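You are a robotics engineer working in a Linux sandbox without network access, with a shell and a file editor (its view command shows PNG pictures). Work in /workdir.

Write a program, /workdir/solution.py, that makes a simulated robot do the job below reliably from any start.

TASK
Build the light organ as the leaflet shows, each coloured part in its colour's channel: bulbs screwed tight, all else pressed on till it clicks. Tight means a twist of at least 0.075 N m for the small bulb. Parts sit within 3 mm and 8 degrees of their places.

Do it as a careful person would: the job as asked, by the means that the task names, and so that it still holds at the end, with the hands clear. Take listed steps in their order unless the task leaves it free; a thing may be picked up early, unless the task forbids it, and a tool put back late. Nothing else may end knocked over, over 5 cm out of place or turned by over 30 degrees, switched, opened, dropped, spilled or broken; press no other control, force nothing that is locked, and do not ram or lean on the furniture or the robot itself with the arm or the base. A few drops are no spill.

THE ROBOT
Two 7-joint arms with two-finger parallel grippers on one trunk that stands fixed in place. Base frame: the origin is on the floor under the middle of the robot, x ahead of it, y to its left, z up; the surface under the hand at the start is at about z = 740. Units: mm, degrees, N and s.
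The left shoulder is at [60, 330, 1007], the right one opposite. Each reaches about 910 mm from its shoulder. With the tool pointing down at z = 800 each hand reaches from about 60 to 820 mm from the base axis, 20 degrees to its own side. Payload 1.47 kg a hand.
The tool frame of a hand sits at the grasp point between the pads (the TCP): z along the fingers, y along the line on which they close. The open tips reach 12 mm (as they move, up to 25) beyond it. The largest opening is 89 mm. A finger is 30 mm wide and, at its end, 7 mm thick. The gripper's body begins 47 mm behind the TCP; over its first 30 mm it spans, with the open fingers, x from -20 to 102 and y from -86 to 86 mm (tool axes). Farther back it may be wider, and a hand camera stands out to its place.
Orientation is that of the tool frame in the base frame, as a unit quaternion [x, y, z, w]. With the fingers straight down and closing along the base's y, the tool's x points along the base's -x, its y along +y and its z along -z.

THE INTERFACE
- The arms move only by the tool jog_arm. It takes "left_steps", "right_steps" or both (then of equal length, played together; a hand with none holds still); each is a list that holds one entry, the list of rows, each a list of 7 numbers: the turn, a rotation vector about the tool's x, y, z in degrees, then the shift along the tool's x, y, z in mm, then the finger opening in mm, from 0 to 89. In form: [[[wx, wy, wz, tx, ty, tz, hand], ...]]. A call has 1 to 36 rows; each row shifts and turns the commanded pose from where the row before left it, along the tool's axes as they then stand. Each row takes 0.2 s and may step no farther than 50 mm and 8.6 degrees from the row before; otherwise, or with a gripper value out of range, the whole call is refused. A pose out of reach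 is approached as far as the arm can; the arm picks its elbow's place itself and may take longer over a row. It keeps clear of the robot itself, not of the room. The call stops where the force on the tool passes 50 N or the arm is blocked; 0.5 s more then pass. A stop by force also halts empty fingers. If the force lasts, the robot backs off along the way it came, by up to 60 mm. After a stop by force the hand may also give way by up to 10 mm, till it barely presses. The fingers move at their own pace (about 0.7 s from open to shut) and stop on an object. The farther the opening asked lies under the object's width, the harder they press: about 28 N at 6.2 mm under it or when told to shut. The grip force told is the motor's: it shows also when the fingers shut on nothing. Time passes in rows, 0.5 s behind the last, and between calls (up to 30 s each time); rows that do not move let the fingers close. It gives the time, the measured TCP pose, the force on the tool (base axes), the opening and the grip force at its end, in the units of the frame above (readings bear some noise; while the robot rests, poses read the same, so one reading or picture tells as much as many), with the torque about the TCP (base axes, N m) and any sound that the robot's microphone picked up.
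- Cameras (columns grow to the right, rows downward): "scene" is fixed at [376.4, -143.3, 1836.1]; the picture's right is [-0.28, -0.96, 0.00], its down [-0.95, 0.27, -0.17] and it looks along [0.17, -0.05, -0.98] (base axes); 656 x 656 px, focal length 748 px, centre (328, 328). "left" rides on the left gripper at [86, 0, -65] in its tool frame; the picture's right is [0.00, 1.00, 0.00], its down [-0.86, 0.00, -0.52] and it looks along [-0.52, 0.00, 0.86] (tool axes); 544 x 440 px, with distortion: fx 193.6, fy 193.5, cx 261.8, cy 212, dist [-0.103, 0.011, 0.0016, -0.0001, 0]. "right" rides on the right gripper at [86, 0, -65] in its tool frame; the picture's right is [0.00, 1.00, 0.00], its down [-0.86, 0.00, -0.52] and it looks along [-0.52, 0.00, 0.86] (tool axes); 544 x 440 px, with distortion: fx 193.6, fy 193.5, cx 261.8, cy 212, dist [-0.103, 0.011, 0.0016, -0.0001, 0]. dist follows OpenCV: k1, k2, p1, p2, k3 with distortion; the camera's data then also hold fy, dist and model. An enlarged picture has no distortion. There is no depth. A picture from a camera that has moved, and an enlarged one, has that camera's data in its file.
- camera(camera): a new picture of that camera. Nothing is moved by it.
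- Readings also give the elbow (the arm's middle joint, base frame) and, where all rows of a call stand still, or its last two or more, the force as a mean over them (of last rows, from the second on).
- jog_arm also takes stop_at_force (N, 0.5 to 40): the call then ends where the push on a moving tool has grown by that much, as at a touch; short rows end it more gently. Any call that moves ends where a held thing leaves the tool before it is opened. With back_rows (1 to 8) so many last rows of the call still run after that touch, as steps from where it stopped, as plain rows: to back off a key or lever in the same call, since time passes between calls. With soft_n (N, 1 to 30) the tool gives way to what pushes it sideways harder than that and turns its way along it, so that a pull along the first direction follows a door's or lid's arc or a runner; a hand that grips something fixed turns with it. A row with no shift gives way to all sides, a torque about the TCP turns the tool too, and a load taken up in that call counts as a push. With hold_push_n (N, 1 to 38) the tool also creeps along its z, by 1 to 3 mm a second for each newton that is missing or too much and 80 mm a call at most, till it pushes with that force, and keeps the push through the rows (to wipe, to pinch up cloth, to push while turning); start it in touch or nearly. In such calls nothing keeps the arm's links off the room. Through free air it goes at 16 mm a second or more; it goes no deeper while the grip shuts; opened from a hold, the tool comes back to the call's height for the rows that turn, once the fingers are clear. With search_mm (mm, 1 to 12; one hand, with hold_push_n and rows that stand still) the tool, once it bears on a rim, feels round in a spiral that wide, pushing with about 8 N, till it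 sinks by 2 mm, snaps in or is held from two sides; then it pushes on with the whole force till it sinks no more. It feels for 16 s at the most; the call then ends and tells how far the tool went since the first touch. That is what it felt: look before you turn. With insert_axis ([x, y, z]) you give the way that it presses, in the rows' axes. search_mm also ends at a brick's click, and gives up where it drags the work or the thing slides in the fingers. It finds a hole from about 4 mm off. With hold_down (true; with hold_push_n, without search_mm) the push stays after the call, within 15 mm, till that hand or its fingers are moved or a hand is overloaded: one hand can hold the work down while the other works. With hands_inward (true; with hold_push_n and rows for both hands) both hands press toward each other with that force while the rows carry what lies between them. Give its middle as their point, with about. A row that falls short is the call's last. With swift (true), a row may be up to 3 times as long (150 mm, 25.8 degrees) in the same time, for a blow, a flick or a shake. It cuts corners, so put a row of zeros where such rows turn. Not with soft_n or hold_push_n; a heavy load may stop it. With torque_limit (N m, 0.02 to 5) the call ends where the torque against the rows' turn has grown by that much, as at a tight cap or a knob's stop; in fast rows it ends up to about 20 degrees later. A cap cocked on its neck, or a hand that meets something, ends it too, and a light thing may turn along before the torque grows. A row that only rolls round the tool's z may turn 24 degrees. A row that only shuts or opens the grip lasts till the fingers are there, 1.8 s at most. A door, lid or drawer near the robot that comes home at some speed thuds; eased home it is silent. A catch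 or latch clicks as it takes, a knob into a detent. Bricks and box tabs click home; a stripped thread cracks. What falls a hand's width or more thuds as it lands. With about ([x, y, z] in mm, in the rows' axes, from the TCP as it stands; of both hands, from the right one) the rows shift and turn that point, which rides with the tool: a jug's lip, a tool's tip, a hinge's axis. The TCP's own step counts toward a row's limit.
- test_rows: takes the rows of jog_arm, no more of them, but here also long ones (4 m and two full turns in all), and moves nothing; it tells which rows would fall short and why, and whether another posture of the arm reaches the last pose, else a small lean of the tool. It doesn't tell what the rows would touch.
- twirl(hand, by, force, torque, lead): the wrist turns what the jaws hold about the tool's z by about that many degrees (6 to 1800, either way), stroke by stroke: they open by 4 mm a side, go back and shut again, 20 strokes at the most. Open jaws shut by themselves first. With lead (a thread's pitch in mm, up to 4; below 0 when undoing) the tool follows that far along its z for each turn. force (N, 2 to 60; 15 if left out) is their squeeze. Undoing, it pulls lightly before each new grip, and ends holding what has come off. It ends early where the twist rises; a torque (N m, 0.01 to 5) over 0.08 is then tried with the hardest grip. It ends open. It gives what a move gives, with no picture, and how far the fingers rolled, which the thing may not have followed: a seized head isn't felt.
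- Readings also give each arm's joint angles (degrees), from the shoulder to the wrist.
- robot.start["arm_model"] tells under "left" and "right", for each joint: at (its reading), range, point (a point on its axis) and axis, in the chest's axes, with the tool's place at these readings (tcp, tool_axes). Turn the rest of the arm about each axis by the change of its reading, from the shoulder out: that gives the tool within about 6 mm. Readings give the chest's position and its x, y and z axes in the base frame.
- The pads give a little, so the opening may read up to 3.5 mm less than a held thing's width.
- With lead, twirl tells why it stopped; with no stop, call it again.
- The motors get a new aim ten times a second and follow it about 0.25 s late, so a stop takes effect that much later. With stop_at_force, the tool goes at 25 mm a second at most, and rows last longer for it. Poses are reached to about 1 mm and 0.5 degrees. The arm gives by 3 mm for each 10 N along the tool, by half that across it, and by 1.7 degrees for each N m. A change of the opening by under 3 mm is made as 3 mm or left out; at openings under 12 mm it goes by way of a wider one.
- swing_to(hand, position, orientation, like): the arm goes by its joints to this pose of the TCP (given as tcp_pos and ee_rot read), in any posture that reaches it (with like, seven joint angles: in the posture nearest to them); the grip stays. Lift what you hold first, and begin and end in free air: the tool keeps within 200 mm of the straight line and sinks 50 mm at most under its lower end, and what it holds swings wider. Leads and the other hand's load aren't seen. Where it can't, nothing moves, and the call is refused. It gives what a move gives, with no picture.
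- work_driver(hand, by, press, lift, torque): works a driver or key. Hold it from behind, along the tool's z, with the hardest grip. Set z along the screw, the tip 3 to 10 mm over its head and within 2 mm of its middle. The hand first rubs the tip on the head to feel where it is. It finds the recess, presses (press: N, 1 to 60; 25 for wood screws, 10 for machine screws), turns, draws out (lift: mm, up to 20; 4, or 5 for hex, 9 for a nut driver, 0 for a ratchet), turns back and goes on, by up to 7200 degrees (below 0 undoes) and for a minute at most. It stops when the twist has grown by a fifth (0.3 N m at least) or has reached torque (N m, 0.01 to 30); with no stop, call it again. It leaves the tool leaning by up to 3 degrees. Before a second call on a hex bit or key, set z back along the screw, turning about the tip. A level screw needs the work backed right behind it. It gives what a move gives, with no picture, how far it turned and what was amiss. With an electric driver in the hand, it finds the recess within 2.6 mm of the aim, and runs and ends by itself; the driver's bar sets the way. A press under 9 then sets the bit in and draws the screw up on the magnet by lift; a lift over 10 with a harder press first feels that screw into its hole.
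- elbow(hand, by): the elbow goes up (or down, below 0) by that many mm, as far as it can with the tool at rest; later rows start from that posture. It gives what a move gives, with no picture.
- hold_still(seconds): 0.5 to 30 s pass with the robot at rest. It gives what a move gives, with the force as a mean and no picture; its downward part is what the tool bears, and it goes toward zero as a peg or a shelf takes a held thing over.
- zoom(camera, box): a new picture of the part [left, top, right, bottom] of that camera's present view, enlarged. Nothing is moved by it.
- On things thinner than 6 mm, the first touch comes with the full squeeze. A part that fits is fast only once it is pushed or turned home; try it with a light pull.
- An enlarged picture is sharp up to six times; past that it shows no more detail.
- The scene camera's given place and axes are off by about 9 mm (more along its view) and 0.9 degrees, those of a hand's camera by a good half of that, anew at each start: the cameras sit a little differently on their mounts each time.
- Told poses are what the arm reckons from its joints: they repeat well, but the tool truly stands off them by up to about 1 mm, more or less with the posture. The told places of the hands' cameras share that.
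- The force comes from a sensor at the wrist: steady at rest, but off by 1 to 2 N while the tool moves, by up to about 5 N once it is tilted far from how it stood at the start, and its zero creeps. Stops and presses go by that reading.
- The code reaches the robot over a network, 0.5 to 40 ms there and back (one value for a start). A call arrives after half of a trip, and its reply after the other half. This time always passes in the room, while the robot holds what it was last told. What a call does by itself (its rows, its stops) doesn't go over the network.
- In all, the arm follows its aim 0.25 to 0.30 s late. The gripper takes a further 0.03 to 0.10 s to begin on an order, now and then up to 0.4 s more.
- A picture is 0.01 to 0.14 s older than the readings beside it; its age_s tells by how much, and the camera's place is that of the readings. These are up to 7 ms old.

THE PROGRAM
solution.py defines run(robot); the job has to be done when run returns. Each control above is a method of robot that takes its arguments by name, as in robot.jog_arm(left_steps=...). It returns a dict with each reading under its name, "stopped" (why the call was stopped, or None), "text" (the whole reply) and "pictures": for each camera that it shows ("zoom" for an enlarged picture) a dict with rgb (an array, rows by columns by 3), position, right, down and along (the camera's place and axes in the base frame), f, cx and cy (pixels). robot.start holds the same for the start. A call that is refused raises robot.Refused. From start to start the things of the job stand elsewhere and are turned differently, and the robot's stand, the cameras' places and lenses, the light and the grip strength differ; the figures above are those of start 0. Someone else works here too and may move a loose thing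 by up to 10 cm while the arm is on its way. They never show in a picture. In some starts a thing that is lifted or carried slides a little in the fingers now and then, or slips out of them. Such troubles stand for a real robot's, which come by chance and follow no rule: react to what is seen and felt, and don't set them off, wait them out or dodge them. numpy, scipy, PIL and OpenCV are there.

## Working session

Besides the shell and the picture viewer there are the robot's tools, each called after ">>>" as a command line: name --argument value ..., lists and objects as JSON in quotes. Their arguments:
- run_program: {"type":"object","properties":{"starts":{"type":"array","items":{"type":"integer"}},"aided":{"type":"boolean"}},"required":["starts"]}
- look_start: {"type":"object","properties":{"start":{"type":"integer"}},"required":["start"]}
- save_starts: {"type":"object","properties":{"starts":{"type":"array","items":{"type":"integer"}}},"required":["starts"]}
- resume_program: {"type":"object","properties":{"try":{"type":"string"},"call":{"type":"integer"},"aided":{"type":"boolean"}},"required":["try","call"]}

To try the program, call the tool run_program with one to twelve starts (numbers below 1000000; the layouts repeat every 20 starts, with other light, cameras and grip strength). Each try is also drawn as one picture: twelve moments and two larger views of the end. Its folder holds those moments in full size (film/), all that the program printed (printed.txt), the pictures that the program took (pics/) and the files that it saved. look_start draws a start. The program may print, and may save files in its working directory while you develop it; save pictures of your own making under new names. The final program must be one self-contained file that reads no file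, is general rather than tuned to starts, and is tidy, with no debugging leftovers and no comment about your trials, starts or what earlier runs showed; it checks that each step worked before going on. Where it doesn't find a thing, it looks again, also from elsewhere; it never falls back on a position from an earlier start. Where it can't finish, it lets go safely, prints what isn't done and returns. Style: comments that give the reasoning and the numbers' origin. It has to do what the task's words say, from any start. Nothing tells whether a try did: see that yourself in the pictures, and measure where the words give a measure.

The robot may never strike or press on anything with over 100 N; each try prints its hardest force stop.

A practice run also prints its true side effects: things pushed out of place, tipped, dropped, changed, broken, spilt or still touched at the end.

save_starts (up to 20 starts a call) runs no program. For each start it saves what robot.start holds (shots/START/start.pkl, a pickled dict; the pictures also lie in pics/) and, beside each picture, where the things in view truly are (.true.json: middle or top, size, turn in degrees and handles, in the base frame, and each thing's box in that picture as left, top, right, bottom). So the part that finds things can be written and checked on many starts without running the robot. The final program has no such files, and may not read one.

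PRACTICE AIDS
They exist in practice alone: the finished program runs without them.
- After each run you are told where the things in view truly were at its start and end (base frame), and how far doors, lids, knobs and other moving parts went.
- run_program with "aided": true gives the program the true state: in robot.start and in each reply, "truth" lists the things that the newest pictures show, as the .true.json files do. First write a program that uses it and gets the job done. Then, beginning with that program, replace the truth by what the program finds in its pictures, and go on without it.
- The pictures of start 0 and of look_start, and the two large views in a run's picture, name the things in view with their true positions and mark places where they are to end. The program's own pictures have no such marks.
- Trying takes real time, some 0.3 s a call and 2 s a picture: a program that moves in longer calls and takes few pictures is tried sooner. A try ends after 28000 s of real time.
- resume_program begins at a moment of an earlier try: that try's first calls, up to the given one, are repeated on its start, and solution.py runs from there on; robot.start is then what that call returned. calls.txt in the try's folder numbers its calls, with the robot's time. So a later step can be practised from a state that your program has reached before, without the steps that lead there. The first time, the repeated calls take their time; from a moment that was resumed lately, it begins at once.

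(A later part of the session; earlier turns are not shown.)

```bash
cd /workdir && cat src/50_parts.py src/60_bench.py
```

```text
# --------------------------------------------------------------------------
# The loose parts. Each has its frame in its middle, turned as the board's
# frame is once it is fitted. Their measures are taken from enlarged pictures.
# --------------------------------------------------------------------------

class Kind:
    """A kind of part: convex pieces with their tones (None for the channel's
    colour), the ways it can rest (a turn and the height of its middle), and the
    least and most area that its first piece covers in a picture of the bench."""

    def __init__(self, name, pieces, rests, area, symmetry=360):
        self.name, self.pieces, self.rests, self.area, self.symmetry = name, pieces, rests, area, symmetry
        self.points = np.vstack([points for points, _ in pieces])
        self.size = np.ptp(self.points, axis=0)
        self.radius = np.linalg.norm(self.points, axis=1).max()

    def mask(self, rgb, colour):
        """The pixels of the first piece's tone."""
        name = self.pieces[0][1] or colour
        return tone(rgb, "white" if name == "grey" else name) > 0.4


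UPRIGHT, LYING, ON_END, ON_HEAD = np.eye(3), rot(90 * EX), rot(90 * EY), rot(180 * EX)
FUSE = Kind("fuse", [(revolved([(a, 5.1), (b, 5.1)]) @ ON_END, name)
                     for a, b, name in ((-10, 10, "white"), (10, 19, "grey"), (-19, -10, "grey"))],
            [(UPRIGHT, 5.1), (ON_END, 19)], (70, 520), 180)
RELAY = Kind("relay", [(box_corners((19, 15.5, 20)), "green")],
             [(LYING, 7.75), (UPRIGHT, 10), (ON_END, 9.5)], (150, 1000), 180)
CAP = Kind("fader cap", [(box_corners((14, 20, 15)), None)],
           [(UPRIGHT, 7.5), (ON_END, 7), (LYING, 10)], (90, 800), 180)
BULB = Kind("bulb", [(revolved([(27, 3), (26.3, 6), (22.5, 11.3), (16, 13), (6, 13), (1, 12.5), (-8, 6.8)]), "grey"),
                     (revolved([(-8, 6.5), (-24, 6.5), (-26, 3)]), "grey")],
            [(LYING, 13), (UPRIGHT, 26.5), (ON_HEAD, 27)], (350, 1600))
CARD = Kind("filter card", [(box_corners((44, 12, 10), (0, 0, 16)), None),
                            (box_corners((44, 1.6, 32), (0, 0, -5)), "green")],
            [(rot(84 * EX), 4.9), (ON_HEAD, 21), (ON_END, 22)], (80, 1400))
DOME = Kind("dome", [(revolved([(-33.5, 25), (19.2, 25), (26.5, 23.3), (32.2, 17), (33.5, 8)], 32), None)],
            [(LYING, 25), (UPRIGHT, 33.5), (ON_HEAD, 33.5)], (1000, 6000))


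class Part:
    """A part with its pose, and the share of its outline that the pictures bore out."""

    def __init__(self, kind, colour, place, score=0.0):
        self.kind, self.colour, self.pose, self.score = kind, colour, place, score
        self.top_known = kind not in (RELAY, CAP)  # the outline of a box does not tell its top
        self.lodged = False  # whether it lies on or against something

    def __str__(self):
        return f"{self.colour} {self.kind.name}" if self.colour else self.kind.name

    @property
    def centre(self):
        return self.pose[:3, 3]

    @property
    def points(self):
        return apply(self.pose, self.kind.points)

    @property
    def standing(self):
        """Whether it stands on its head or on an edge, and has to be tipped over."""
        if self.kind is FUSE:
            return abs(self.pose[2, 0]) > 0.7
        if self.kind is CARD:
            return abs(self.pose[2, 1]) < 0.5
        return self.top_known and self.pose[2, 2] < -0.7

    def at(self, place, score=0.0):
        part = Part(self.kind, self.colour, place, score)
        part.top_known = self.top_known
        return part


def ramp(x, low, high):
    return np.clip((x - low) / (high - low), 0, 1)


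def tone(rgb, name):
    """How surely (0 to 1) each pixel is of that tone. The limits lie between the
    parts' colours, in glare or shade, and those of the bench, its tape and the racks."""
    r, g, b = np.moveaxis(rgb / (rgb.mean(-1, keepdims=True) + 10), -1, 0)
    if name == "red":
        return ramp(r - 1.5 * g + 0.5 * b, 0.15, 0.45)
    if name == "yellow":
        return ramp(np.minimum(r, g) - b, 0.25, 0.6)
    if name == "blue":
        return ramp(b - 1.5 * g + 0.5 * r, 0.12, 0.28) * ramp(b - r, 0.0, 0.2)
    if name == "green":
        return ramp(g - np.maximum(r, b), 0.0, 0.12)
    grey = ramp(r - b, -0.3, -0.12) * ramp(r - b, 0.18, 0.13) * ramp(abs(g - (r + b) / 2), 0.14, 0.07)
    return grey if name == "grey" else grey * ramp(rgb.mean(-1), 70, 120)


def outline(view, points, spacing):
    """Points along the outline of a convex piece: places, pixels and outward normals."""
    pixels = view.project(points)
    ring = cv2.convexHull(pixels.astype(np.float32), returnPoints=False)[:, 0]
    ring = np.r_[ring, ring[0]]
    edges = np.diff(pixels[ring], axis=0)
    ends = np.r_[0, np.cumsum(np.linalg.norm(edges, axis=1))]
    count = max(12, int(ends[-1] * view.mm_per_pixel(points[0]) / spacing))
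    at = np.interp((np.arange(count) + 0.5) * ends[-1] / count, ends, np.arange(len(ring)))
    k, share = at.astype(int), (at % 1)[:, None]
    places = points[ring[k]] * (1 - share) + points[ring[k + 1]] * share
    normals = edges[k, ::-1] * [1, -1] / np.linalg.norm(edges[k], axis=1, keepdims=True)
    return places, view.project(places), normals


def edge_offsets(view, part, reach, hidden=None):
    """Looks across the part's outline for the edges of its tones. For each point
    in sight: its place, the direction across the outline, how far out the edge
    is, and how clear it is."""
    found, frame = [], view.frame
    scale = view.mm_per_pixel(part.centre)
    step = max(reach / 8, 0.7 * scale)
    across = np.arange(-12, 13) * step
    pieces = [(apply(part.pose, points), name or part.colour) for points, name in part.kind.pieces]
    for k, (points, name) in enumerate(pieces):
        places, pixels, normals = outline(view, points, np.clip(reach / 2, 1.0, part.kind.radius / 8))
        keep = view.shows(pixels, 3)
        for j, (other, other_name) in enumerate(pieces):
            if j < k or (j > k and other_name == name):
                keep &= ~inside(pixels, view.project(other), 1.0 / scale)
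        if hidden is not None:
            keep &= ~hidden(view, places)
        if not keep.any():
            continue
        places, pixels, normals = places[keep], pixels[keep], normals[keep]
        profile = tone(sample(view.smooth, pixels[:, None] + across[:, None] / scale * normals[:, None]), name)
        fall = cv2.filter2D(profile, -1, np.array([[0.2, 0.35, 0.45, 0, -0.45, -0.35, -0.2]]))
        j = 3 + (fall * np.exp(-0.3 * (across / reach) ** 2) * (abs(across) <= reach + step))[:, 3:-3].argmax(1)
        near = [fall[np.arange(len(j)), j + i] for i in (-1, 0, 1)]
        offset = across[j] + step * np.clip(peak_offset(*near), -1, 1)
        depth = -((pixels - view.middle) * normals).sum(1, keepdims=True) / view.f
        found.append(np.column_stack([places, np.hstack([normals, depth]) @ frame[:3, :3].T, offset, near[1]]))
    return np.vstack(found) if found else np.zeros((0, 8))


RESTING = (50, 50, 0.02, 0.02, 0.02, 50)  # a part on the bench may only slide and turn about z
FREE = (10, 10, 4, 8, 8, 50)  # one that lies on something may tilt as well


def fit_part(views, part, reaches, spread=RESTING, axes=UPRIGHT, hidden=None):
    """The part moved till its outline lies on the edges in the views. spread says
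    how far it may be off along and about the axes. Blur makes a part look a
    little larger, so the outline may grow as well."""
    x, start = np.zeros(7), part.pose
    prior = np.diag(1 / np.r_[spread, 0.25] ** 2)
    for reach in reaches:
        edges = np.vstack([edge_offsets(view, part, reach, hidden) for view in views])
        if len(edges) < 10:
            return part.at(part.pose)
        lever = np.radians(np.cross(edges[:, :3] - part.centre, edges[:, 3:6]))
        jac = np.column_stack([edges[:, 3:6] @ axes, lever @ axes, np.ones(len(edges))])
        offsets, step = edges[:, 6] - x[6], np.zeros(7)
        for scale in (reach, reach / 2, reach / 4, reach / 6):
            weight = ramp(edges[:, 7], 0.15, 0.6) / (1 + ((offsets - jac @ step) / scale) ** 2) / 0.5 ** 2
            step = np.linalg.solve(jac.T * weight @ jac + prior, jac.T * weight @ offsets - prior @ x)
        x += step
        agree = np.exp(-((offsets - jac @ step) / 0.8) ** 2) * ramp(edges[:, 7], 0.15, 0.5)
        part = part.at(pose(start[:3, 3] + axes @ x[:3], rot(axes @ x[3:6]) @ start[:3, :3]), agree.mean())
    return part


def best_fit(views, kind, colour, place, spread):
    """The best fit over all ways of resting and all turns. place gives the middle
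    of the part's first piece from the height that this has in a way of resting."""
    def merit(part):  # in one slanting view, a part that lies can pass for one that stands
        return part.score * (0.7 if part.standing and len(views) == 1 else 1)

    fits, piece = [], kind.pieces[0][0]
    for (rest, height), yaw in product(kind.rests, range(0, kind.symmetry, 30)):
        turn = rot(yaw * EZ) @ rest
        offset = turn @ (piece.min(0) + piece.max(0)) / 2
        guess = Part(kind, colour, pose(place(TABLE + height + offset[2]) - offset, turn))
        fits.append(fit_part(views, guess, (kind.radius / 3, kind.radius / 5), spread))
    return max((fit_part(views, part, (4, 3, 2, 1.5), spread) for part in sorted(fits, key=merit)[-5:]), key=merit)


def find_at(view, kind, colour, pixel):
    """A part on the bench whose first piece is seen round that pixel."""
    return best_fit([view], kind, colour, lambda z: view.on_plane(pixel, z), RESTING)


def face_marks(view, part):
    """For each face of a box that the view shows well: its normal, and how much
    lighter than the rest its lightest tenth is. Only the top has white print."""
    marks, steps = [], np.linspace(-0.38, 0.38, 40)
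    for k in range(3):
        normal, u, v = (np.roll(part.pose[:3, :3] * part.kind.size, -k, axis=1)).T
        for side in (-1, 1):
            middle = part.centre + side * normal / 2
            pixels = view.project(middle + steps[:, None, None] * u + steps[:, None] * v)
            if angle_between(side * normal, view.frame[:3, 3] - middle) < 74 and view.shows(pixels).all():
                rgb = sample(view.smooth, pixels)
                low, high = np.percentile(rgb.min(-1), [40, 96])
                marks.append((unit(side * normal), (high - low) / (rgb.mean() + 15)))
    return marks


def with_top(view, part, top):
    """The box relabelled so that its top faces that way."""
    fits = []
    for axis in part.pose[:3, :3].T:
        if abs(axis @ top) < 0.5:
            turn = np.column_stack([axis, np.cross(top, axis), top])
            height = abs(turn[2]) @ part.kind.size / 2
            place = view.on_plane(view.project(part.centre), TABLE + height)
            fits.append(fit_part([view], part.at(pose(place, turn)), (4, 3, 2, 1.5)))
    best = max(fits, key=lambda fit: fit.score)
    best.top_known = True
    return best


# --------------------------------------------------------------------------
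# What lies where on the bench
# --------------------------------------------------------------------------

BENCH = Grid((180, -880), (1040, 330), 1.0)  # all that either arm can reach
RACK_HEIGHT = 26.0  # the tallest rack; also taken for anything unknown


def disc(diameter):
    return cv2.getStructuringElement(cv2.MORPH_ELLIPSE, (diameter, diameter))


def opened(mask, diameter):
    return cv2.morphologyEx(mask.astype(np.uint8), cv2.MORPH_OPEN, disc(diameter)).astype(bool)


def closed(mask, diameter):
    return cv2.morphologyEx(mask.astype(np.uint8), cv2.MORPH_CLOSE, disc(diameter)).astype(bool)


def tidied(mask):
    """Closing bridges a cap's stripe; opening drops specks and the tape's edges."""
    return opened(closed(opened(mask, 3), 4), 5)


def blobs(mask):
    """The area and the middle cell of each connected patch."""
    _, _, stats, middles = cv2.connectedComponentsWithStats(mask.astype(np.uint8))
    return zip(stats[1:, cv2.CC_STAT_AREA], middles[1:])


def large_white(rgb):
    """The cells that show the leaflet or an arm: white patches far larger than a bulb."""
    mask = np.zeros(rgb.shape[:2], np.uint8)
    white = opened(tone(rgb, "grey") > 0.5, 7).astype(np.uint8)
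    for contour in cv2.findContours(white, cv2.RETR_EXTERNAL, cv2.CHAIN_APPROX_SIMPLE)[0]:
        if cv2.contourArea(contour) > 4000:
            cv2.drawContours(mask, [contour], -1, 1, -1)
    return mask.astype(bool)


def shadow(grid, view, points, z, margin=0):
    """The cells that a convex thing covers in a view laid flat on the plane at z."""
    return grid.cover(view.on_plane(view.project(points), z), margin)


def brass(rgb, cell):
    """Whether a yellow patch is brass, which is 1.3 times as red as the bench is light; a cap is twice."""
    patch, around = (cv2.getRectSubPix(rgb, (size, size), tuple(cell)) for size in (15, 61))
    return np.percentile(patch[..., 0], 75) < 1.55 * np.median(around.mean(-1))


def find_parts(views, grid, solids, wanted, least=0.35):
    """The parts on the bench that the views show with at least that score. solids
    are convex things known to stand there; wanted lists pairs of a kind and a colour."""
    z = TABLE + 10
    rgb, source = grid.mosaic(views, z)
    taken = np.zeros(grid.shape, bool)
    for k, view in enumerate(views):
        for points in solids:
            taken |= shadow(grid, view, points, z) & (source == k)
    rgb[taken] = BENCH_RGB
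    rgb[large_white(rgb)] = BENCH_RGB
    fits = []
    for kind, colour in wanted:
        for area, cell in blobs(tidied(kind.mask(rgb, colour))):
            if kind.area[0] < area * grid.step ** 2 < kind.area[1] \
                    and not (kind is CAP and colour == "yellow" and brass(rgb, cell)):
                point = np.r_[grid.place(cell), z]
                view = views[grid.lookup(source, point)]
                fits.append(find_at(view, kind, colour, view.project(point)))
    parts = []  # a small model may fit a piece of a large part, so size counts too
    for part in sorted(fits, key=lambda part: -part.score ** 2 * part.kind.radius):
        if part.score > least and not any(overlap(part, other) for other in parts):
            parts.append(part)
    return parts


def find_lodged(views, grid, kind, colour):
    """A part that lies on or against something, or None. Laid flat on the plane
    at the part's height, views from different sides show it in the same place."""
    masks, best = [kind.mask(view.smooth, colour).astype(np.float32) for view in views], (0, None)
    for z in TABLE + np.arange(4, 90, 3):
        for area, cell in blobs(tidied(np.min([grid.warp(view, mask, z) for view, mask in zip(views, masks)], 0) > 0.5)):
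            if max(best[0], kind.area[0] / 2) < area < kind.area[1]:
                best = (area, np.r_[grid.place(cell), z])
    if best[1] is None:
        return None
    part = best_fit(views, kind, colour, lambda z: best[1], FREE)
    part.lodged = True
    return part


def overlap(a, b):
    """Whether the middle of one of the parts lies within the other's footprint."""
    return any(inside(p.centre[None, :2], q.points[:, :2], 0)[0] for p, q in ((a, b), (b, a)))


def fixtures(views, solids):
    """Heights over the bench of all that the views show besides the solids: the
    racks, the leaflet and the neighbour's things."""
    standing = np.ones(BENCH.shape, bool)
    for z in (TABLE + 12, TABLE):  # what stands upright covers its footprint on both planes
        rgb, source = BENCH.mosaic(views, z)
        warmth = (rgb[..., 0] - rgb[..., 2]) / (rgb.mean(-1) + 10)  # bench -0.42, tape 0.2, wood 0.5
        tape = (abs(warmth - 0.2) < 0.06) & (rgb.mean(-1) > 110)
        standing &= (warmth > -0.2) & ~tape | (tone(rgb, "green") + tone(rgb, "blue") > 0.5)
        for points in solids:
            standing &= ~shadow(BENCH, views[0], points, z, 3)
    heights = closed(opened(standing, 5), 9) * np.float32(RACK_HEIGHT)
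    white = closed(large_white(np.where(standing[..., None], rgb, BENCH_RGB.astype(np.float32))), 15)
    return np.maximum(heights, leaflets(white))


def leaflets(white):
    """Heights of the leaflets at the far side. Each rises at 60 degrees from the
    edge of its white patch that faces the robot, as only that edge is on the bench."""
    heights = np.zeros(BENCH.shape, np.float32)
    places = BENCH.place(np.dstack(np.indices(BENCH.shape)[::-1]))
    patches = (white & (places[..., 0] > 700)).astype(np.uint8)
    for contour in cv2.findContours(patches, cv2.RETR_EXTERNAL, cv2.CHAIN_APPROX_SIMPLE)[0]:
        corners = BENCH.place(cv2.approxPolyDP(cv2.convexHull(contour), 4, True)[:, 0])
        for a, b in zip(corners, np.roll(corners, -1, 0)):
            length = np.linalg.norm(b - a)
            if length > 20 and a[1] - b[1] < -0.85 * length:
                along = unit(b - a)
                span, back = (places - a) @ along, (places - a) @ [along[1], -along[0]]
                np.maximum(heights, np.minimum(1.8 * back, 320), out=heights, where=abs(span - length / 2) < length / 2 + 6)
    return heights
```

```bash
cd /workdir && cat src/70_grips.py src/80_workplace.py
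```

```text
# --------------------------------------------------------------------------
# Grips
# --------------------------------------------------------------------------

def gripper_boxes(gap):
    """The gripper as boxes in the tool frame: from its description and from pictures of it."""
    tip, half = tip_reach(gap), gap / 2
    boxes = [((-20, -52, -77), (37, 52, -47)), ((20, -20, -85), (102, 20, -47)), ((-60, -52, -250), (40, 52, -77))]
    for inner, outer, top, end in ((half, half + 7, tip - 12, tip), (half, half + 13, tip - 55, tip - 12),
                                   (half, 55 + 0.35 * gap, -77, tip - 55)):
        boxes += [((-FINGER_HALF, inner, top), (FINGER_HALF, outer, end)),
                  ((-FINGER_HALF, -outer, top), (FINGER_HALF, -inner, end))]
    return np.array(boxes, float)


@lru_cache(maxsize=200)
def gripper_points(gap):
    """Points on the gripper's surface, closest together at the fingertips."""
    points = []
    for low, high in gripper_boxes(gap):
        spacing = 3.5 if high[2] > -30 else 10.0
        axes = [np.linspace(a, b, int((b - a) / spacing) + 2) for a, b in zip(low, high)]
        cloud = np.stack(np.meshgrid(*axes), -1).reshape(-1, 3)
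        points.append(cloud[((cloud == low) | (cloud == high)).any(1)])
    return np.vstack(points)


def behind_fingers(tool, gap):
    """A test for places that lie in front of or behind the fingers in a view."""
    boxes, into = gripper_boxes(gap)[3:] + np.array([[-1.0], [1.0]]), inv(tool)

    def hidden(view, places):
        eye, ends = apply(into, view.frame[:3, 3]), apply(into, places)
        rays = ends - eye + 1e-9
        bounds = (boxes[:, :, None] - eye) / rays
        enter, leave = bounds.min(1).max(-1), bounds.max(1).min(-1)
        return ((enter < leave) & (leave > 0)).any(0)

    return hidden


def clash(tool, gap, heights):
    """How many of the gripper's points would be in the bench, or less than 2 mm over a thing."""
    points = apply(tool, gripper_points(round(gap)))
    tops = BENCH.lookup(heights, points)
    return int((points[:, 2] < TABLE + np.where(tops > 0, tops + 2, 0)).sum())


def extent(part, direction):
    along = (part.points - part.centre) @ direction
    return along.min(), along.max()


class Grip:
    """A tool pose at a part, the width between the pads there, and the opening to come in with."""

    def __init__(self, tool, width, play=5.0):
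        self.tool, self.width, self.opening = tool, width, min(WIDE, width + 2 * play)
        self.skew = 0.0  # by how much the closing fingers will turn the part
        self.exact = True  # whether the part has to be held just so

    def holds(self, gap):
        """Whether the fingers have closed on the part; the pads give by up to 3.5 mm."""
        return (self.width - 3.5 if self.exact else 4) < gap < self.width + 3

    def resembles(self, other):
        off = inv(self.tool) @ other.tool
        return np.linalg.norm(off[:3, 3]) < 6 and abs(off[1, 1]) > 0.95 and off[2, 2] > 0.95


def grip_from_above(point, yaw, pitch, width, tips, play=5.0):
    """A grip whose pads have the point in their middle, with their lowest
    corners so many mm over the bench."""
    turn, lean = tool_turn(yaw, pitch), np.radians(max(abs(pitch), 0.1))
    side = -1.0 if pitch >= 0 else 1.0  # of the corner that is lowest
    height = max(point[2] - TABLE - tips, 1.0)
    near = -height * np.tan(lean)  # the pad's ends at the point's height, from that corner
    far = min(height / np.tan(lean), near + 2 * FINGER_HALF / np.cos(lean))
    corner = np.r_[point[:2], TABLE + tips] + side * level(yaw) * (near + far) / 2
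    return Grip(pose(corner - turn @ [side * FINGER_HALF, 0, tip_reach(width)], turn), width, play)


def any_grips(part):
    """All ways of taking a part from above, the plainest first, each with its
    awkwardness. To keep clear of things or within reach, the hand may lean,
    open less wide, take the part by one end, or come in askew and let the
    fingers square it up."""
    ways = []
    for k in np.flatnonzero(abs(part.pose[2, :3]) < 0.7):
        axis = unit(part.pose[:3, k] * [1, 1, 0])
        low, high = extent(part, axis)
        width = np.ptp(extent(part, np.cross(EZ, axis)))
        # A card's contact edge is thinner than the gap under the fingertips.
        thin_edge = part.kind is CARD and k != 2 and not part.standing
        ends = [high] if part.kind is CARD and k == 2 else [low, high]
        places = [(0, 0, 0.0)] + [(0, skew, abs(skew) / 8) for skew in (-35, -20, 20, 35)] \
            + [(end + np.sign(end) * beyond, 0, cost) for end in ends for beyond, cost in ((-6, 1.0), (7, 2.5))]
        for (shift, skew, cost), back, pitch, play in product(
                places, (0, 180), (0, 10, -10, 20, -20, 30, -30, 40, 50), (5.0, 2.5)):
            if low <= shift <= high or pitch == 0:
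                ways.append((cost + abs(pitch) / 20 + width / 40 + (5 - play) / 2 + 6 * thin_edge,
                             shift * axis, heading(axis) + skew + back, skew, pitch, play))
    tips = max(part.points[:, 2].min() + 1.5, part.centre[2] - 12, TABLE + 1.5) - TABLE
    for cost, shift, yaw, skew, pitch, play in sorted(ways, key=lambda way: way[0]):
        across = level(yaw + 90)
        low, high = extent(part, across)
        if high - low + 2 * play <= WIDE:
            grip = grip_from_above(part.centre + shift + across * (low + high) / 2, yaw, pitch, high - low, tips, play)
            grip.skew, grip.exact = skew, False
            yield cost, grip


# How far down from a part's top the right hand's tips reach. A fuse is held by
# its ends, just over its axis, since fingers at its sides would land on the clips.
DEPTHS = {FUSE: 4.6, RELAY: 9.5, CAP: 8.5, BULB: 27.0, CARD: 12.0, DOME: 30.0}

# The left hand's grip on a lying part: where the middle of the fingers is along
# the part's axis, and how high their tips are over the bench. Fingers that
# cross need 2 mm between them; a card or a dome is wide enough for both pairs.
LOW_GRIPS = {RELAY: (-16.5, 1.5), CAP: (-16.0, 1.5), BULB: (-24.5, 4.0), CARD: (6.0, 1.5), DOME: (-8.0, 13.0)}


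def tips_over(part, grip):
    """Whether the hand leans far enough to lay the part flat by leaning the other way."""
    return grip.tool[2, 0] > 0.6 and (part.kind is not CARD or abs(grip.tool[:3, 1] @ part.pose[:3, 1]) < 0.3)


def top_grips(part):
    """The right hand's grips on a part that stands as it is to be fitted."""
    sides = [(1, 0)] if part.kind is FUSE else [(0, 1), (1, 0)]
    tips = part.points[:, 2].max() - TABLE - DEPTHS[part.kind]
    return [grip_from_above(part.centre, heading(sign * part.pose[:3, along]), 0, part.kind.size[across], tips)
            for along, across in sides for sign in (1, -1)]


def low_grips(part):
    """The left hand's grip on a lying part. It leaves the top end free, and has
    the camera on the side of the foot, out of the right hand's way."""
    top, (middle, tips) = part.pose[:3, 2], LOW_GRIPS[part.kind]
    width = 13.0 if part.kind is BULB else np.ptp(extent(part, unit(np.cross(EZ, top))))
    return [grip_from_above(part.centre + middle * top, heading(-top), 0, width, tips)]


# --------------------------------------------------------------------------
# Finding things
# --------------------------------------------------------------------------

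KIT = [(FUSE, None), (RELAY, None), (BULB, None)] + [(kind, c) for kind in (CAP, CARD, DOME) for c in COLOURS]

# Out of the scene camera's view of the bench.
PARKED = {"left": pose([230, 620, 960], tool_turn(60)), "right": pose([120, -660, 960], tool_turn(-80))}

# Views of the base from all round: the hand's roll and pitch, and the camera's distance.
STATIONS = {"right": ((-150, 12, 300), (-75, 0, 260), (0, 25, 340), (75, 0, 260), (150, 12, 300)),
            "left": ((-150, 31, 330), (-60, 31, 300), (0, 31, 400), (60, 31, 300), (150, 31, 330))}


class Workplace:
    """The robot's arms and cameras, and what is known of the things on the bench."""

    def __init__(self, robot):
        self.left, self.right = self.arms = Arm(robot, "left"), Arm(robot, "right")
        self.scene = Camera(robot, "scene")
        self.cameras = {arm: Camera(robot, arm.name, arm) for arm in self.arms}
        self.board = None  # the pose of the base
        self.fixed = None  # heights of what is no part of the kit
        self.loose = []  # the parts on the bench
        self.fitted = []  # the parts at home, in the base's frame
        self.bare = []  # views of the empty base, each with the base's pose at the time
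        self.doubts = []  # places where taking a part has failed

    def park(self):
        for arm in self.arms:
            if arm.miss(PARKED[arm.name]) > 10:
                arm.swing(PARKED[arm.name])

    def tiles(self):
        """The whole scene in nine enlarged pictures, with the arms out of the way."""
        self.park()
        step = (self.scene.size[0] - 20) / 3
        return [self.scene.zoom([i * step, j * step, (i + 1) * step + 20, (j + 1) * step + 20])
                for i in range(3) for j in range(3)]

    def board_view(self, arm, roll, pitch, distance):
        """A pose from which the arm's camera sees the base, leaning out as far as it must."""
        centre = self.board[:3, 3]
        azimuth = heading(centre - arm.shoulder)
        for lean in range(0, 60, 10):
            t = viewing_pose(centre, rot(-lean * level(azimuth + 90)) @ tool_turn(azimuth + roll, pitch), distance)
            if arm.posture(t) is not None:
                return t
        return None

    def calibrate(self):
        """Finds the base, takes out the errors of the cameras' places, and maps the bench."""
        self.board = spot_board(self.tiles(), (250, -650), (800, 150))
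        self.board = fit_board(self.scene.look(self.board[:3, 3], 150), self.board, rise=10)[0]
        views, boards = [], []
        for arm in self.arms[::-1]:
            for station in STATIONS[arm.name]:
                t = self.board_view(arm, *station)
                if t is None:
                    continue
                arm.swing(t)
                view = self.cameras[arm].look(self.board[:3, 3], 130)
                if not views:
                    self.board = spot_board([view], self.board[:2, 3] - 50, self.board[:2, 3] + 50)
                board, share = fit_board(view, self.board, (14, 6, 2.5, 1.2), rise=10)
                log('  cal', arm.name, station[0], share)  #D
                if share > 0.4:
                    views.append(view)
                    boards.append(board)
            arm.swing(PARKED[arm.name])
        if any(sum(view.camera.arm is arm for view in views) < 2 for arm in self.arms):
            raise Setback("the base cannot be made out")
        self.board = calibrate(views, boards)
        log('  spread', *[np.linalg.norm(fit_board(view, self.board)[0][:3, 3] - self.board[:3, 3]) for view in views])  #D
        if any(np.linalg.norm(fit_board(view, self.board)[0][:3, 3] - self.board[:3, 3]) > 3 for view in views):
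            raise Setback("the views of the base do not agree")
        tiles, overview = self.tiles(), self.scene.look(self.board[:3, 3], 150)
        seen = spot_board([overview], self.board[:2, 3] - 50, self.board[:2, 3] + 50)
        seen, share = fit_board(overview, seen, rise=10)
        log('  overview', share)  #D
        if share < 0.3:
            raise Setback("the base is not where it was")
        self.scene.error = inv(overview.told) @ self.board @ inv(seen) @ overview.frame
        self.scene.error = fit_camera(overview, self.board)[0]
        self.bare = [(view, self.board) for view in views]
        self.loose = find_parts(tiles, BENCH, self.solids(), KIT)
        self.fixed = fixtures(tiles, self.solids() + [part.points for part in self.loose])
        log('  board', self.board[:3, 3], heading(self.board[:3, 0]))  #D

    def fitted_solids(self):
        return [apply(self.board, part.points) for part in self.fitted]

    def solids(self):
        """The base with all that is on it, as convex point sets."""
        plinth = box_corners((*BOARD_SIZE, BOARD_TOP), (0, 0, -BOARD_TOP / 2))
        return [apply(self.board, points) for points in [plinth] + FITTINGS] + self.fitted_solids()

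    def heights(self, without=None):
        """How high things stand over each cell of the bench."""
        heights = self.fixed.copy()
        for points in self.solids() + [part.points for part in self.loose if part is not without]:
            np.maximum(heights, points[:, 2].max() - TABLE, out=heights, where=BENCH.cover(points, 1))
        return heights

    def survey(self):
        """Looks over the whole bench anew."""
        tiles = self.tiles()
        board, share = fit_board(self.scene.look(self.board[:3, 3], 150), self.board, solids=self.fitted_solids())
        if share < 0.4:
            board = spot_board(tiles, self.board[:2, 3] - 130, self.board[:2, 3] + 130)
            board, share = fit_board(self.scene.look(board[:3, 3], 150), board, solids=self.fitted_solids())
        log('  survey', share, board[:3, 3] - self.board[:3, 3])  #D
        if share > 0.3:
            self.board = at_height(board, self.board[2, 3])
        self.loose = find_parts(tiles, BENCH, self.solids(), KIT)

    def sweep(self, kind, colour):
        """Looks straight down on the bench with the hand cameras, for a part that is
        hidden from the scene camera. Poor fits count too: it may lie on something."""
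        self.park()
        views = []
        for arm, rows in ((self.right, (-690, -490, -290)), (self.left, (-100, 80))):
            camera = self.cameras[arm]
            for y, x in product(rows, (330, 530, 730)):
                places = [viewing_pose(np.array([x, y, TABLE]), tool_turn(0, pitch), 380) for pitch in (31, 45, 60)]
                for t in [t for t in places if arm.posture(t) is not None][:1]:
                    arm.swing(t)
                    views.append(camera.zoom([*(0.25 * camera.size), *(0.75 * camera.size)]))
            arm.swing(PARKED[arm.name])
        known = [part for part in self.loose if part.kind is kind or part.score > 0.55]
        self.loose += [part for part in find_parts(views, BENCH, self.solids(), [(kind, colour)], 0.1)
                       if not any(overlap(part, other) for other in known)]

    def search_base(self, kind, colour):
        """Looks for a part that has fallen on the base. Two of the views of the empty
        base are taken again, and all that is as it was, or fitted since, is blanked."""
        self.park()
        views = []
        for bare, board in sorted(self.bare, key=lambda old: old[0].frame[2, 3]):
            arm, t = bare.camera.arm, self.board @ inv(board) @ bare.tool
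            if len(views) == 2 or arm.posture(t) is None:
                continue
            arm.swing(t)
            view = bare.camera.look(self.board[:3, 3], 130)
            now = fit_board(view, self.board, solids=self.fitted_solids())[0]
            corners = box_corners((*BOARD_SIZE, 0))[::2]
            warp = cv2.getPerspectiveTransform(bare.project(apply(board, corners)).astype(np.float32),
                                               view.project(apply(now, corners)).astype(np.float32))
            old = cv2.warpPerspective(bare.smooth, warp, view.rgb.shape[1::-1])
            # Shadows darken by up to a third, and edges shift by a few pixels.
            same = ((view.smooth < cv2.dilate(old, disc(5)) + 25) & (view.smooth > cv2.erode(old, disc(5)) / 1.5 - 10)).all(-1)
            blank = ~closed(opened(~same, 3), 15)
            for points in self.fitted_solids():
                blank |= view.cover(apply(now @ inv(self.board), points), 1.5)
            view.blank(blank | ~view.cover(apply(now, box_corners((*BOARD_SIZE, 60), 8 * EZ)), 25))
            views.append(view)
            self.park()
        part = len(views) == 2 and find_lodged(views, Grid(self.board[:2, 3] - 150, self.board[:2, 3] + 150, 1.0), kind, colour)
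        note(self, "base", views, part or Part(kind, colour, self.board), None if part else 130)  #D
        if part and part.score > 0.35 and apply(inv(self.board), part.centre)[2] > 0:
            self.loose = [other for other in self.loose if not overlap(part, other)] + [part]

    def trust(self, part):
        """A part's score, less for each failure to take one from its place."""
        return part.score - 0.15 * sum(np.linalg.norm(part.centre - place) < 12 for place in self.doubts)

    def candidate(self, kind, colour):
        """The loose part that is most surely of the kind wanted. One that lies on
        the base comes first, as it is in the way."""
        def seen():  # the leaflet's pictures look like parts, too
            return [part for part in self.loose if part.kind is kind and part.colour == colour
                    and BENCH.lookup(self.fixed, part.centre) <= RACK_HEIGHT]

        due = 1 if colour else 3 - sum(part.kind is kind for part in self.fitted)
        if sum(part.score > 0.5 for part in seen()) < due or max(map(self.trust, seen())) < 0.3:
            self.search_base(kind, colour)
        if max(map(self.trust, seen()), default=0) < 0.3:
            self.sweep(kind, colour)
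        log('  candidates', *[f'{p.centre[0]:.0f},{p.centre[1]:.0f}:{self.trust(p):.2f}{"L"*p.lodged}' for p in seen()])  #D
        if not seen():
            raise Setback("it is nowhere to be seen")
        return max(seen(), key=lambda part: self.trust(part) + 0.4 * part.lodged)

    def look_at(self, arm, part):
        """Takes the part's pose from close by."""
        view = self.cameras[arm].look(part.centre, part.kind.radius + 15)
        fit = fit_part([view], part, (6, 4, 2, 1.5), hidden=behind_fingers(view.tool, arm.gap))
        piece = apply(part.pose, part.kind.pieces[0][0].mean(0))
        other = find_at(view, part.kind, part.colour, view.project(piece))
        if other.score > fit.score + 0.1:
            fit = other
        note(self, "look", [view], fit)  #D
        touching = self.heights(part)[BENCH.cover(fit.points, 2 if fit.score > 0.5 else 10)].any()
        if fit.standing or fit.score < (0.7 if touching else 0.5):
            fit = self.look_from_aside(arm, fit, view, touching)
        if fit.score < (0.55 if part.kind in (RELAY, CAP) else 0.4):  # a box also half fits a disc
            raise Setback("it is not where it was")
        part.pose, part.score, part.top_known, part.lodged = fit.pose, fit.score, fit.top_known, fit.lodged
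        return view

    def look_from_aside(self, arm, part, view, touching):
        """With a second view, tells how a part rests, and whether it is up on what it touches."""
        start = arm.told
        arm.move(shifted(start, 25 * EZ - 50 * level(arm.azimuth(start))))
        views = [view, self.cameras[arm].look(part.centre, part.kind.radius + 25)]
        arm.move(start)
        piece = view.project(apply(part.pose, part.kind.pieces[0][0].mean(0)))
        resting = fit_part(views, part, (4, 3, 2, 1.5))
        other = best_fit(views, part.kind, part.colour, lambda z: view.on_plane(piece, z), RESTING)
        if other.score > resting.score + 0.08:
            resting = other
        grid = Grid(part.centre[:2] - 55, part.centre[:2] + 55, 1.0)
        lodged = touching and find_lodged(views, grid, part.kind, part.colour)
        log('  aside', part.score, resting.score, resting.pose[2, :3], lodged and lodged.score, lodged and lodged.centre - resting.centre)  #D
        note(self, "aside", views[1:], lodged or resting)  #D
        return lodged if lodged and lodged.score > resting.score + 0.08 else resting

    def look_at_board(self, place):
        """Takes the base's pose anew with the right hand's camera, as it slides
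        easily; place is where it matters most. Tells whether the picture was clear."""
        arm = self.right
        view = self.cameras[arm].look(0.4 * place + 0.6 * self.board[:3, 3], 120)
        solids = self.fitted_solids() + [apply(view.tool, box_corners(high - low, (high + low) / 2))
                                         for low, high in gripper_boxes(arm.gap)[3:]]
        if arm.load is not None:
            solids.append(apply(view.tool, arm.load.points))
        board, share = fit_board(view, self.board, solids=solids)
        if share < 0.6:
            board, share = max((board, share), fit_board(view, self.board, (14, 6, 2.5, 1.2), solids), key=lambda fit: fit[1])
        log('  board', share, self.board[:3, :3].T @ (apply(board @ inv(self.board), place) - place), heading(board[:3, 0]) - heading(self.board[:3, 0]))  #D
        if share > 0.45:
            self.board = at_height(board, self.board[2, 3])
        return share > 0.45

    def find_board(self):
        """Looks for the base up to 130 mm from where it was, with the right hand well over it."""
        centre = self.board[:3, 3]
        view = self.cameras[self.right].look(centre, 200)
        old, self.board = self.board, at_height(spot_board([view], centre[:2] - 130, centre[:2] + 130), centre[2])
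        if not self.look_at_board(self.board[:3, 3]):
            self.board = old
            raise Setback("the base is not where it was")

    def look_at_load(self, holder, viewer):
        """Where the held part is in the fingers, as it can slide and turn between the pads."""
        load = holder.load
        view = self.cameras[viewer].look(apply(holder.pose, load.centre), load.kind.radius + 15)
        tool = view.tool if viewer is holder else holder.pose
        # A hand's own camera looks between its fingers and cannot tell how far off the part is.
        spread = (0.6, 0.2, 0.6, 0.5, 1, 0.5) if viewer is holder else (3, 0.4, 3, 0.4, 5, 0.4)
        hidden = behind_fingers(tool, holder.gap)

        def fit_from(x, z, tilt):
            guess = load.at(tool @ pose(load.centre + [x, 0, z], rot(tilt * EY) @ load.pose[:3, :3]))
            fit = fit_part([view], guess, (4, 3, 2, 1.5), spread, tool[:3, :3], hidden)
            return fit.score - 0.005 * np.hypot(x, z) - 0.002 * abs(tilt), fit

        fits = [fit_from(0, 0, 0)]
        if fits[0][0] < 0.8 and viewer is holder:
            fits += [fit_from(s, s, 0) for s in (-7, -3.5, 3.5, 7)]
        elif fits[0][0] < 0.8:
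            fits += [fit_from(x, z, tilt) for x in (-6, 0, 6) for z in (-6, 0, 6, 12) for tilt in (-15, 0, 15)]
        fit = max(fits, key=lambda fit: fit[0])[1]
        note(self, "load", [view], fit)  #D
        fit = fit.at(inv(tool) @ fit.pose, fit.score)
        log('  load', holder.name[0], 'by', viewer.name[0], fit.score, fit.centre - load.centre, rotvec(fit.pose[:3, :3] @ load.pose[:3, :3].T))  #D
        return fit
```

```bash
cd /workdir && cat src/85_hands.py
```

```text
# --------------------------------------------------------------------------
# Getting a part into the right hand, its top towards the wrist
# --------------------------------------------------------------------------

WAITING = {"left": pose([330, 330, 930], tool_turn(0)), "right": pose([330, -520, 930], tool_turn(-30))}
MEETING = np.array([400.0, 20.0, 850.0])  # where a part goes from hand to hand
PASSING = unit([0, 1, -1])  # there, the way from the part's top to its foot
HOVER = 70.0  # from here the hand camera sees the place of a grip, 30 degrees from above


class Hands(Workplace):
    def __init__(self, robot):
        super().__init__(robot)
        self.failed = []  # grips that did not work

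    def travel(self, arm, goal, opening=None):
        """Up, across and down, 25 mm over everything and over a dome that may have been moved."""
        points = gripper_points(round(max(arm.gap, opening or 0)))[::5]
        if arm.load is not None:
            points = np.vstack([points, arm.load.points])
        heights = np.maximum(cv2.dilate(self.heights(), disc(31)), 50)
        way = [arm.told] + arm.route(goal)
        swept = np.array([apply(t, points) for t in way])
        rise = (TABLE + 25 + BENCH.lookup(heights, swept) - swept[..., 2]).max(1)
        low = np.array([t[2, 3] for t in way]) + np.maximum(rise, 0)
        low = np.minimum(np.maximum.accumulate(low), np.maximum.accumulate(low[::-1])[::-1])  # no dips
        low = [max(low[max(0, k - 1):k + 2]) if 0 < k < len(way) - 1 else z for k, z in enumerate(low)]
        arm.move(*[at_height(t, z) for t, z in zip(way, low)], goal, opening=opening)

    def make_way(self, arm):
        """Takes the other arm out of this one's way."""
        other = self.left if arm is self.right else self.right
        if other.hand * other.told[1, 3] > other.hand * WAITING[other.name][1, 3] + 5:
            self.travel(other, WAITING[other.name])

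    def reachable(self, arm, tool, gap, lift=HOVER + 30):
        """Whether the arm gets there and to that height over it, 12 mm clear of the leaflet."""
        if abs(arm.roll(tool)) > 160 or any(arm.posture(shifted(tool, up * EZ)) is None for up in (lift, 0)):
            return False
        points = apply(tool, gripper_points(round(gap))[::3])
        near = np.max([BENCH.lookup(self.fixed, points + 12 * level(a)) for a in (0, 90, -90)], 0)
        return not ((near > RACK_HEIGHT) & (TABLE + near > points[:, 2] + 10)).any()

    def find_top(self, part):
        """Looks at a relay or a cap from one side after another till its print shows."""
        blank = []
        for turn in (45, 225, 135, 315, 0, 180, 90, 270):
            sides = [s * axis for axis in part.pose[:3, :3].T if abs(axis[2]) < 0.5 for s in (1, -1)]
            unseen = [side for side in sides if not any(side @ normal > 0.7 for normal in blank)]
            t = pose(part.centre + 75 * EZ, tool_turn(heading(sides[0]) + turn))
            t = shifted(t, 15 * t[:3, 0])
            arms = [arm for arm in self.arms if self.reachable(arm, t, 70, 40)]
            if not arms or not any(side @ t[:3, 0] > 0.5 for side in unseen):
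                continue
            arm = arms[-1] if part.kind is CAP else arms[0]
            self.make_way(arm)
            self.travel(arm, t, 70)
            view = self.look_at(arm, part)
            if part.lodged or self.read_top(view, part, blank):
                return

    def read_top(self, view, part, blank):
        """Turns the part's frame so that its top is where the view shows print, or
        underneath if all other faces are blank. Tells whether the top is known."""
        marks = face_marks(view, part)
        top, mark = max(marks, key=lambda face: face[1])
        blank += [normal for normal, _ in marks]
        log('  marks', [(n.round().astype(int).tolist(), round(float(m), 2)) for n, m in marks])  #D
        if mark < 0.3:
            faces = [s * axis for axis in part.pose[:3, :3].T for s in (1, -1) if s * axis[2] > -0.5]
            if not all(any(face @ normal > 0.7 for normal in blank) for face in faces):
                return False
            top = -EZ
        part.pose, part.top_known = with_top(view, part, top).pose, True
        return True

    def final_grip(self, part, heights, roll=160):
        """The arm and the grip with which the part can be taken as it lies, or None."""
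        if part.standing or part.lodged:
            return None
        arm, grips = (self.right, top_grips(part)) if part.pose[2, 2] > 0.9 else (self.left, low_grips(part))
        for grip in sorted(grips, key=lambda grip: abs(arm.roll(grip.tool)) - 10 * grip.width):
            if abs(arm.roll(grip.tool)) < roll and not clash(grip.tool, grip.opening, heights) \
                    and not any(map(grip.resembles, self.failed)) and self.reachable(arm, grip.tool, grip.opening):
                return arm, grip
        return None

    def any_grip(self, part, arms):
        """The arm and the grip that best get the part out of where it lies."""
        heights, best = self.heights(part), (np.inf, None, None)
        for cost, grip in any_grips(part):
            if cost > best[0]:
                break
            cost += 2 * np.sqrt(clash(grip.tool, grip.opening, heights)) + 4 * sum(map(grip.resembles, self.failed))
            if part.standing and not tips_over(part, grip):
                cost += 8
            for arm in arms:
                total = cost + abs(arm.roll(grip.tool)) / 500
                if total < best[0] and self.reachable(arm, grip.tool, grip.opening):
                    best = (total, arm, grip)
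        if best[1] is None:
            raise Setback("it is out of reach")
        return best[1:]

    def hover(self, arm, part, grip):
        self.make_way(arm)
        self.travel(arm, shifted(grip.tool, HOVER * EZ), max(grip.opening, 30))
        if not part.lodged:
            self.look_at(arm, part)

    def grasp(self, arm, part, grip):
        """From the hover down onto the part, and up with it."""
        arm.move(shifted(grip.tool, (HOVER - 10) * EZ), opening=grip.opening, within=0.8)
        self.failed.append(grip)
        if arm.feel(grip.tool, 6):
            log('  touched', arm.pose[2, 3] - grip.tool[2, 3])  #D
            tips = apply(arm.pose, gripper_points(round(grip.opening)))[:, 2].min()
            if arm.pose[2, 3] > grip.tool[2, 3] + 3 and (grip.exact or tips > part.points[:, 2].max() - 4):
                raise Setback("the fingers met something on their way down")
            arm.retreat(0.8 * EZ)
        arm.fingers(0)
        if not grip.holds(arm.gap):
            raise Setback(f"the fingers closed to {arm.gap} mm instead of {grip.width:.0f}")
        self.failed.pop()
        self.loose.remove(part)
        arm.load = part.at(inv(arm.pose) @ pose(part.centre, rot(grip.skew * EZ) @ part.pose[:3, :3]))
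        arm.rest = grip.tool[:3, :3]
        if part.lodged and arm.feel(shifted(arm.told, 25 * EZ), 5):
            self.failed.append(grip)
            arm.load = None
            raise Setback("the fingers have caught something that is fast")
        arm.move(shifted(grip.tool, HOVER * EZ))

    def lay_down(self, arm, suits=None):
        """Sets what the arm holds on a free place, if possible one that suits."""
        heights, load = self.heights(), arm.load
        room = cv2.distanceTransform((heights == 0).astype(np.uint8), cv2.DIST_L2, 3)
        spots = [np.array([x, y, TABLE]) for x in range(320, 660, 20) for y in range(-460, 160, 20)]
        spots.sort(key=lambda spot: np.linalg.norm(spot[:2] - [430, -20]) / 20 - min(BENCH.lookup(room, spot), 70))
        lowest = np.vstack([load.points, gripper_points(round(arm.gap))]) @ arm.rest[2]
        for spot, yaw in product(spots[:80], sorted(range(-180, 180, 30), key=abs)):
            turn = rot(yaw * EZ) @ arm.rest
            tool = pose(spot - np.r_[turn[:2] @ load.centre, lowest.min()], turn)
            there = load.at(tool @ load.pose, 0.9)
            if not clash(shifted(tool, EZ), arm.gap + 12, heights) and self.reachable(arm, tool, WIDE) \
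                    and (suits is None or suits(there, heights)):
                self.make_way(arm)
                self.travel(arm, shifted(tool, HOVER * EZ))
                touched = arm.feel(shifted(tool, 8 * EZ), 5) or arm.feel(tool, 5, 3)
                if touched:
                    arm.retreat(0.5 * EZ)
                arm.load = None
                arm.fingers(arm.gap + 12)
                self.loose.append(there)
                arm.move(shifted(tool, HOVER * EZ))
                return there
        if suits is None:
            raise Setback("there is no free place on the bench")
        return self.lay_down(arm)

    def fetch(self, part):
        """Takes a part that lies too far away, hemmed in or badly turned with any
        grip, and lays it in the middle, where both hands can get at it."""
        arm, grip = self.any_grip(part, self.arms)
        for _ in range(2):
            self.hover(arm, part, grip)
            grip = self.any_grip(part, [arm])[1]
            if np.allclose(grip.tool[:3, :3], arm.told[:3, :3], atol=0.3):
                break
        else:
            self.travel(arm, shifted(grip.tool, HOVER * EZ))
        log('  fetch', arm.name, angle_between(grip.tool[:3, 2], -EZ), 'skew', grip.skew, 'play', (grip.opening - grip.width) / 2, 'clash', clash(grip.tool, grip.opening, self.heights(part)))  #D
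        self.grasp(arm, part, grip)
        if not part.lodged and not part.standing:
            return self.lay_down(arm, lambda there, heights: not there.top_known or self.final_grip(there, heights, 120))
        if part.standing and tips_over(part, grip):
            arm.rest = arm.rest @ rot(-75 * EY)
        self.lay_down(arm)
        self.survey()  # it has settled in some way of its own
        return self.candidate(part.kind, part.colour)

    def take(self, part):
        """Ends with the part in the right hand, its top towards the wrist."""
        for _ in range(4):
            if not part.top_known and not part.lodged:
                self.find_top(part)
            plan = part.top_known and self.final_grip(part, self.heights(part))
            if plan:
                arm, grip = plan
                self.hover(arm, part, grip)
                plan = part.top_known and self.final_grip(part, self.heights(part), 165)
                if plan and plan[0] is arm:
                    if not np.allclose(plan[1].tool[:3, :3], arm.told[:3, :3], atol=0.3):
                        continue
                    self.grasp(arm, part, plan[1])
                    if arm is self.left:
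                        self.hand_over()
                    return
            part = self.fetch(part)
        raise Setback("it does not come to lie so that it can be taken")

    def hand_over(self):
        """The hands meet at a right angle, so the right one gets the part from its top end."""
        left, right = self.left, self.right
        giving = np.column_stack([PASSING, EX, np.cross(PASSING, EX)])
        self.travel(left, pose(MEETING - giving @ left.load.centre, giving))

        def taking():
            held = left.load.at(left.pose @ left.load.pose)
            along = -held.pose[:3, 2]
            side = unit(EX - along * along[0])
            width = np.ptp(extent(held, np.cross(along, side)))
            depth = 5.5 if held.kind is CAP else DEPTHS[held.kind]
            place = held.centre + along * (depth - held.kind.size[2] / 2 - tip_reach(width))
            return held, Grip(pose(place, np.column_stack([side, np.cross(along, side), along])), width, 6)

        held, grip = taking()
        self.travel(right, backed(grip.tool, DEPTHS[held.kind] + 25), grip.opening)
        fit = self.look_at_load(left, right)
        if fit.score > 0.55:
            left.load = fit
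        held, grip = taking()
        right.move(backed(grip.tool, DEPTHS[held.kind] + 6))
        if right.feel(grip.tool, 6):
            raise Setback("the hands met in the hand-over")
        right.fingers(0)
        if not grip.holds(right.gap):
            raise Setback("the right hand did not get hold of it")
        left.load, right.load, right.rest = None, held.at(inv(right.pose) @ held.pose), tool_turn(0)
        right.load.pose[1, 3] = 0  # the fingers centre it
        left.fingers(left.gap + 12)
        left.move(backed(left.told, 50))

    def gauge(self):
        """Measures the right hand's load at the meeting place, where the left camera
        sees it from beside a finger. Gives what the right camera makes of it then."""
        left, right = self.left, self.right
        if np.linalg.norm(apply(right.pose, right.load.centre) - MEETING) > 25:
            showing = np.column_stack([EX, np.cross(PASSING, EX), PASSING])
            self.make_way(right)
            self.travel(right, pose(MEETING - showing @ right.load.centre, showing))
        self.travel(left, pose(MEETING + [0, 80, 80], tool_turn(90)))
        fit = self.look_at_load(right, left)
        if fit.score < 0.4:
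            raise Setback("it is not in the fingers as it should be")
        right.load = fit
        right.load.pose[1, 3] = 0
        return self.look_at_load(right, right)
```

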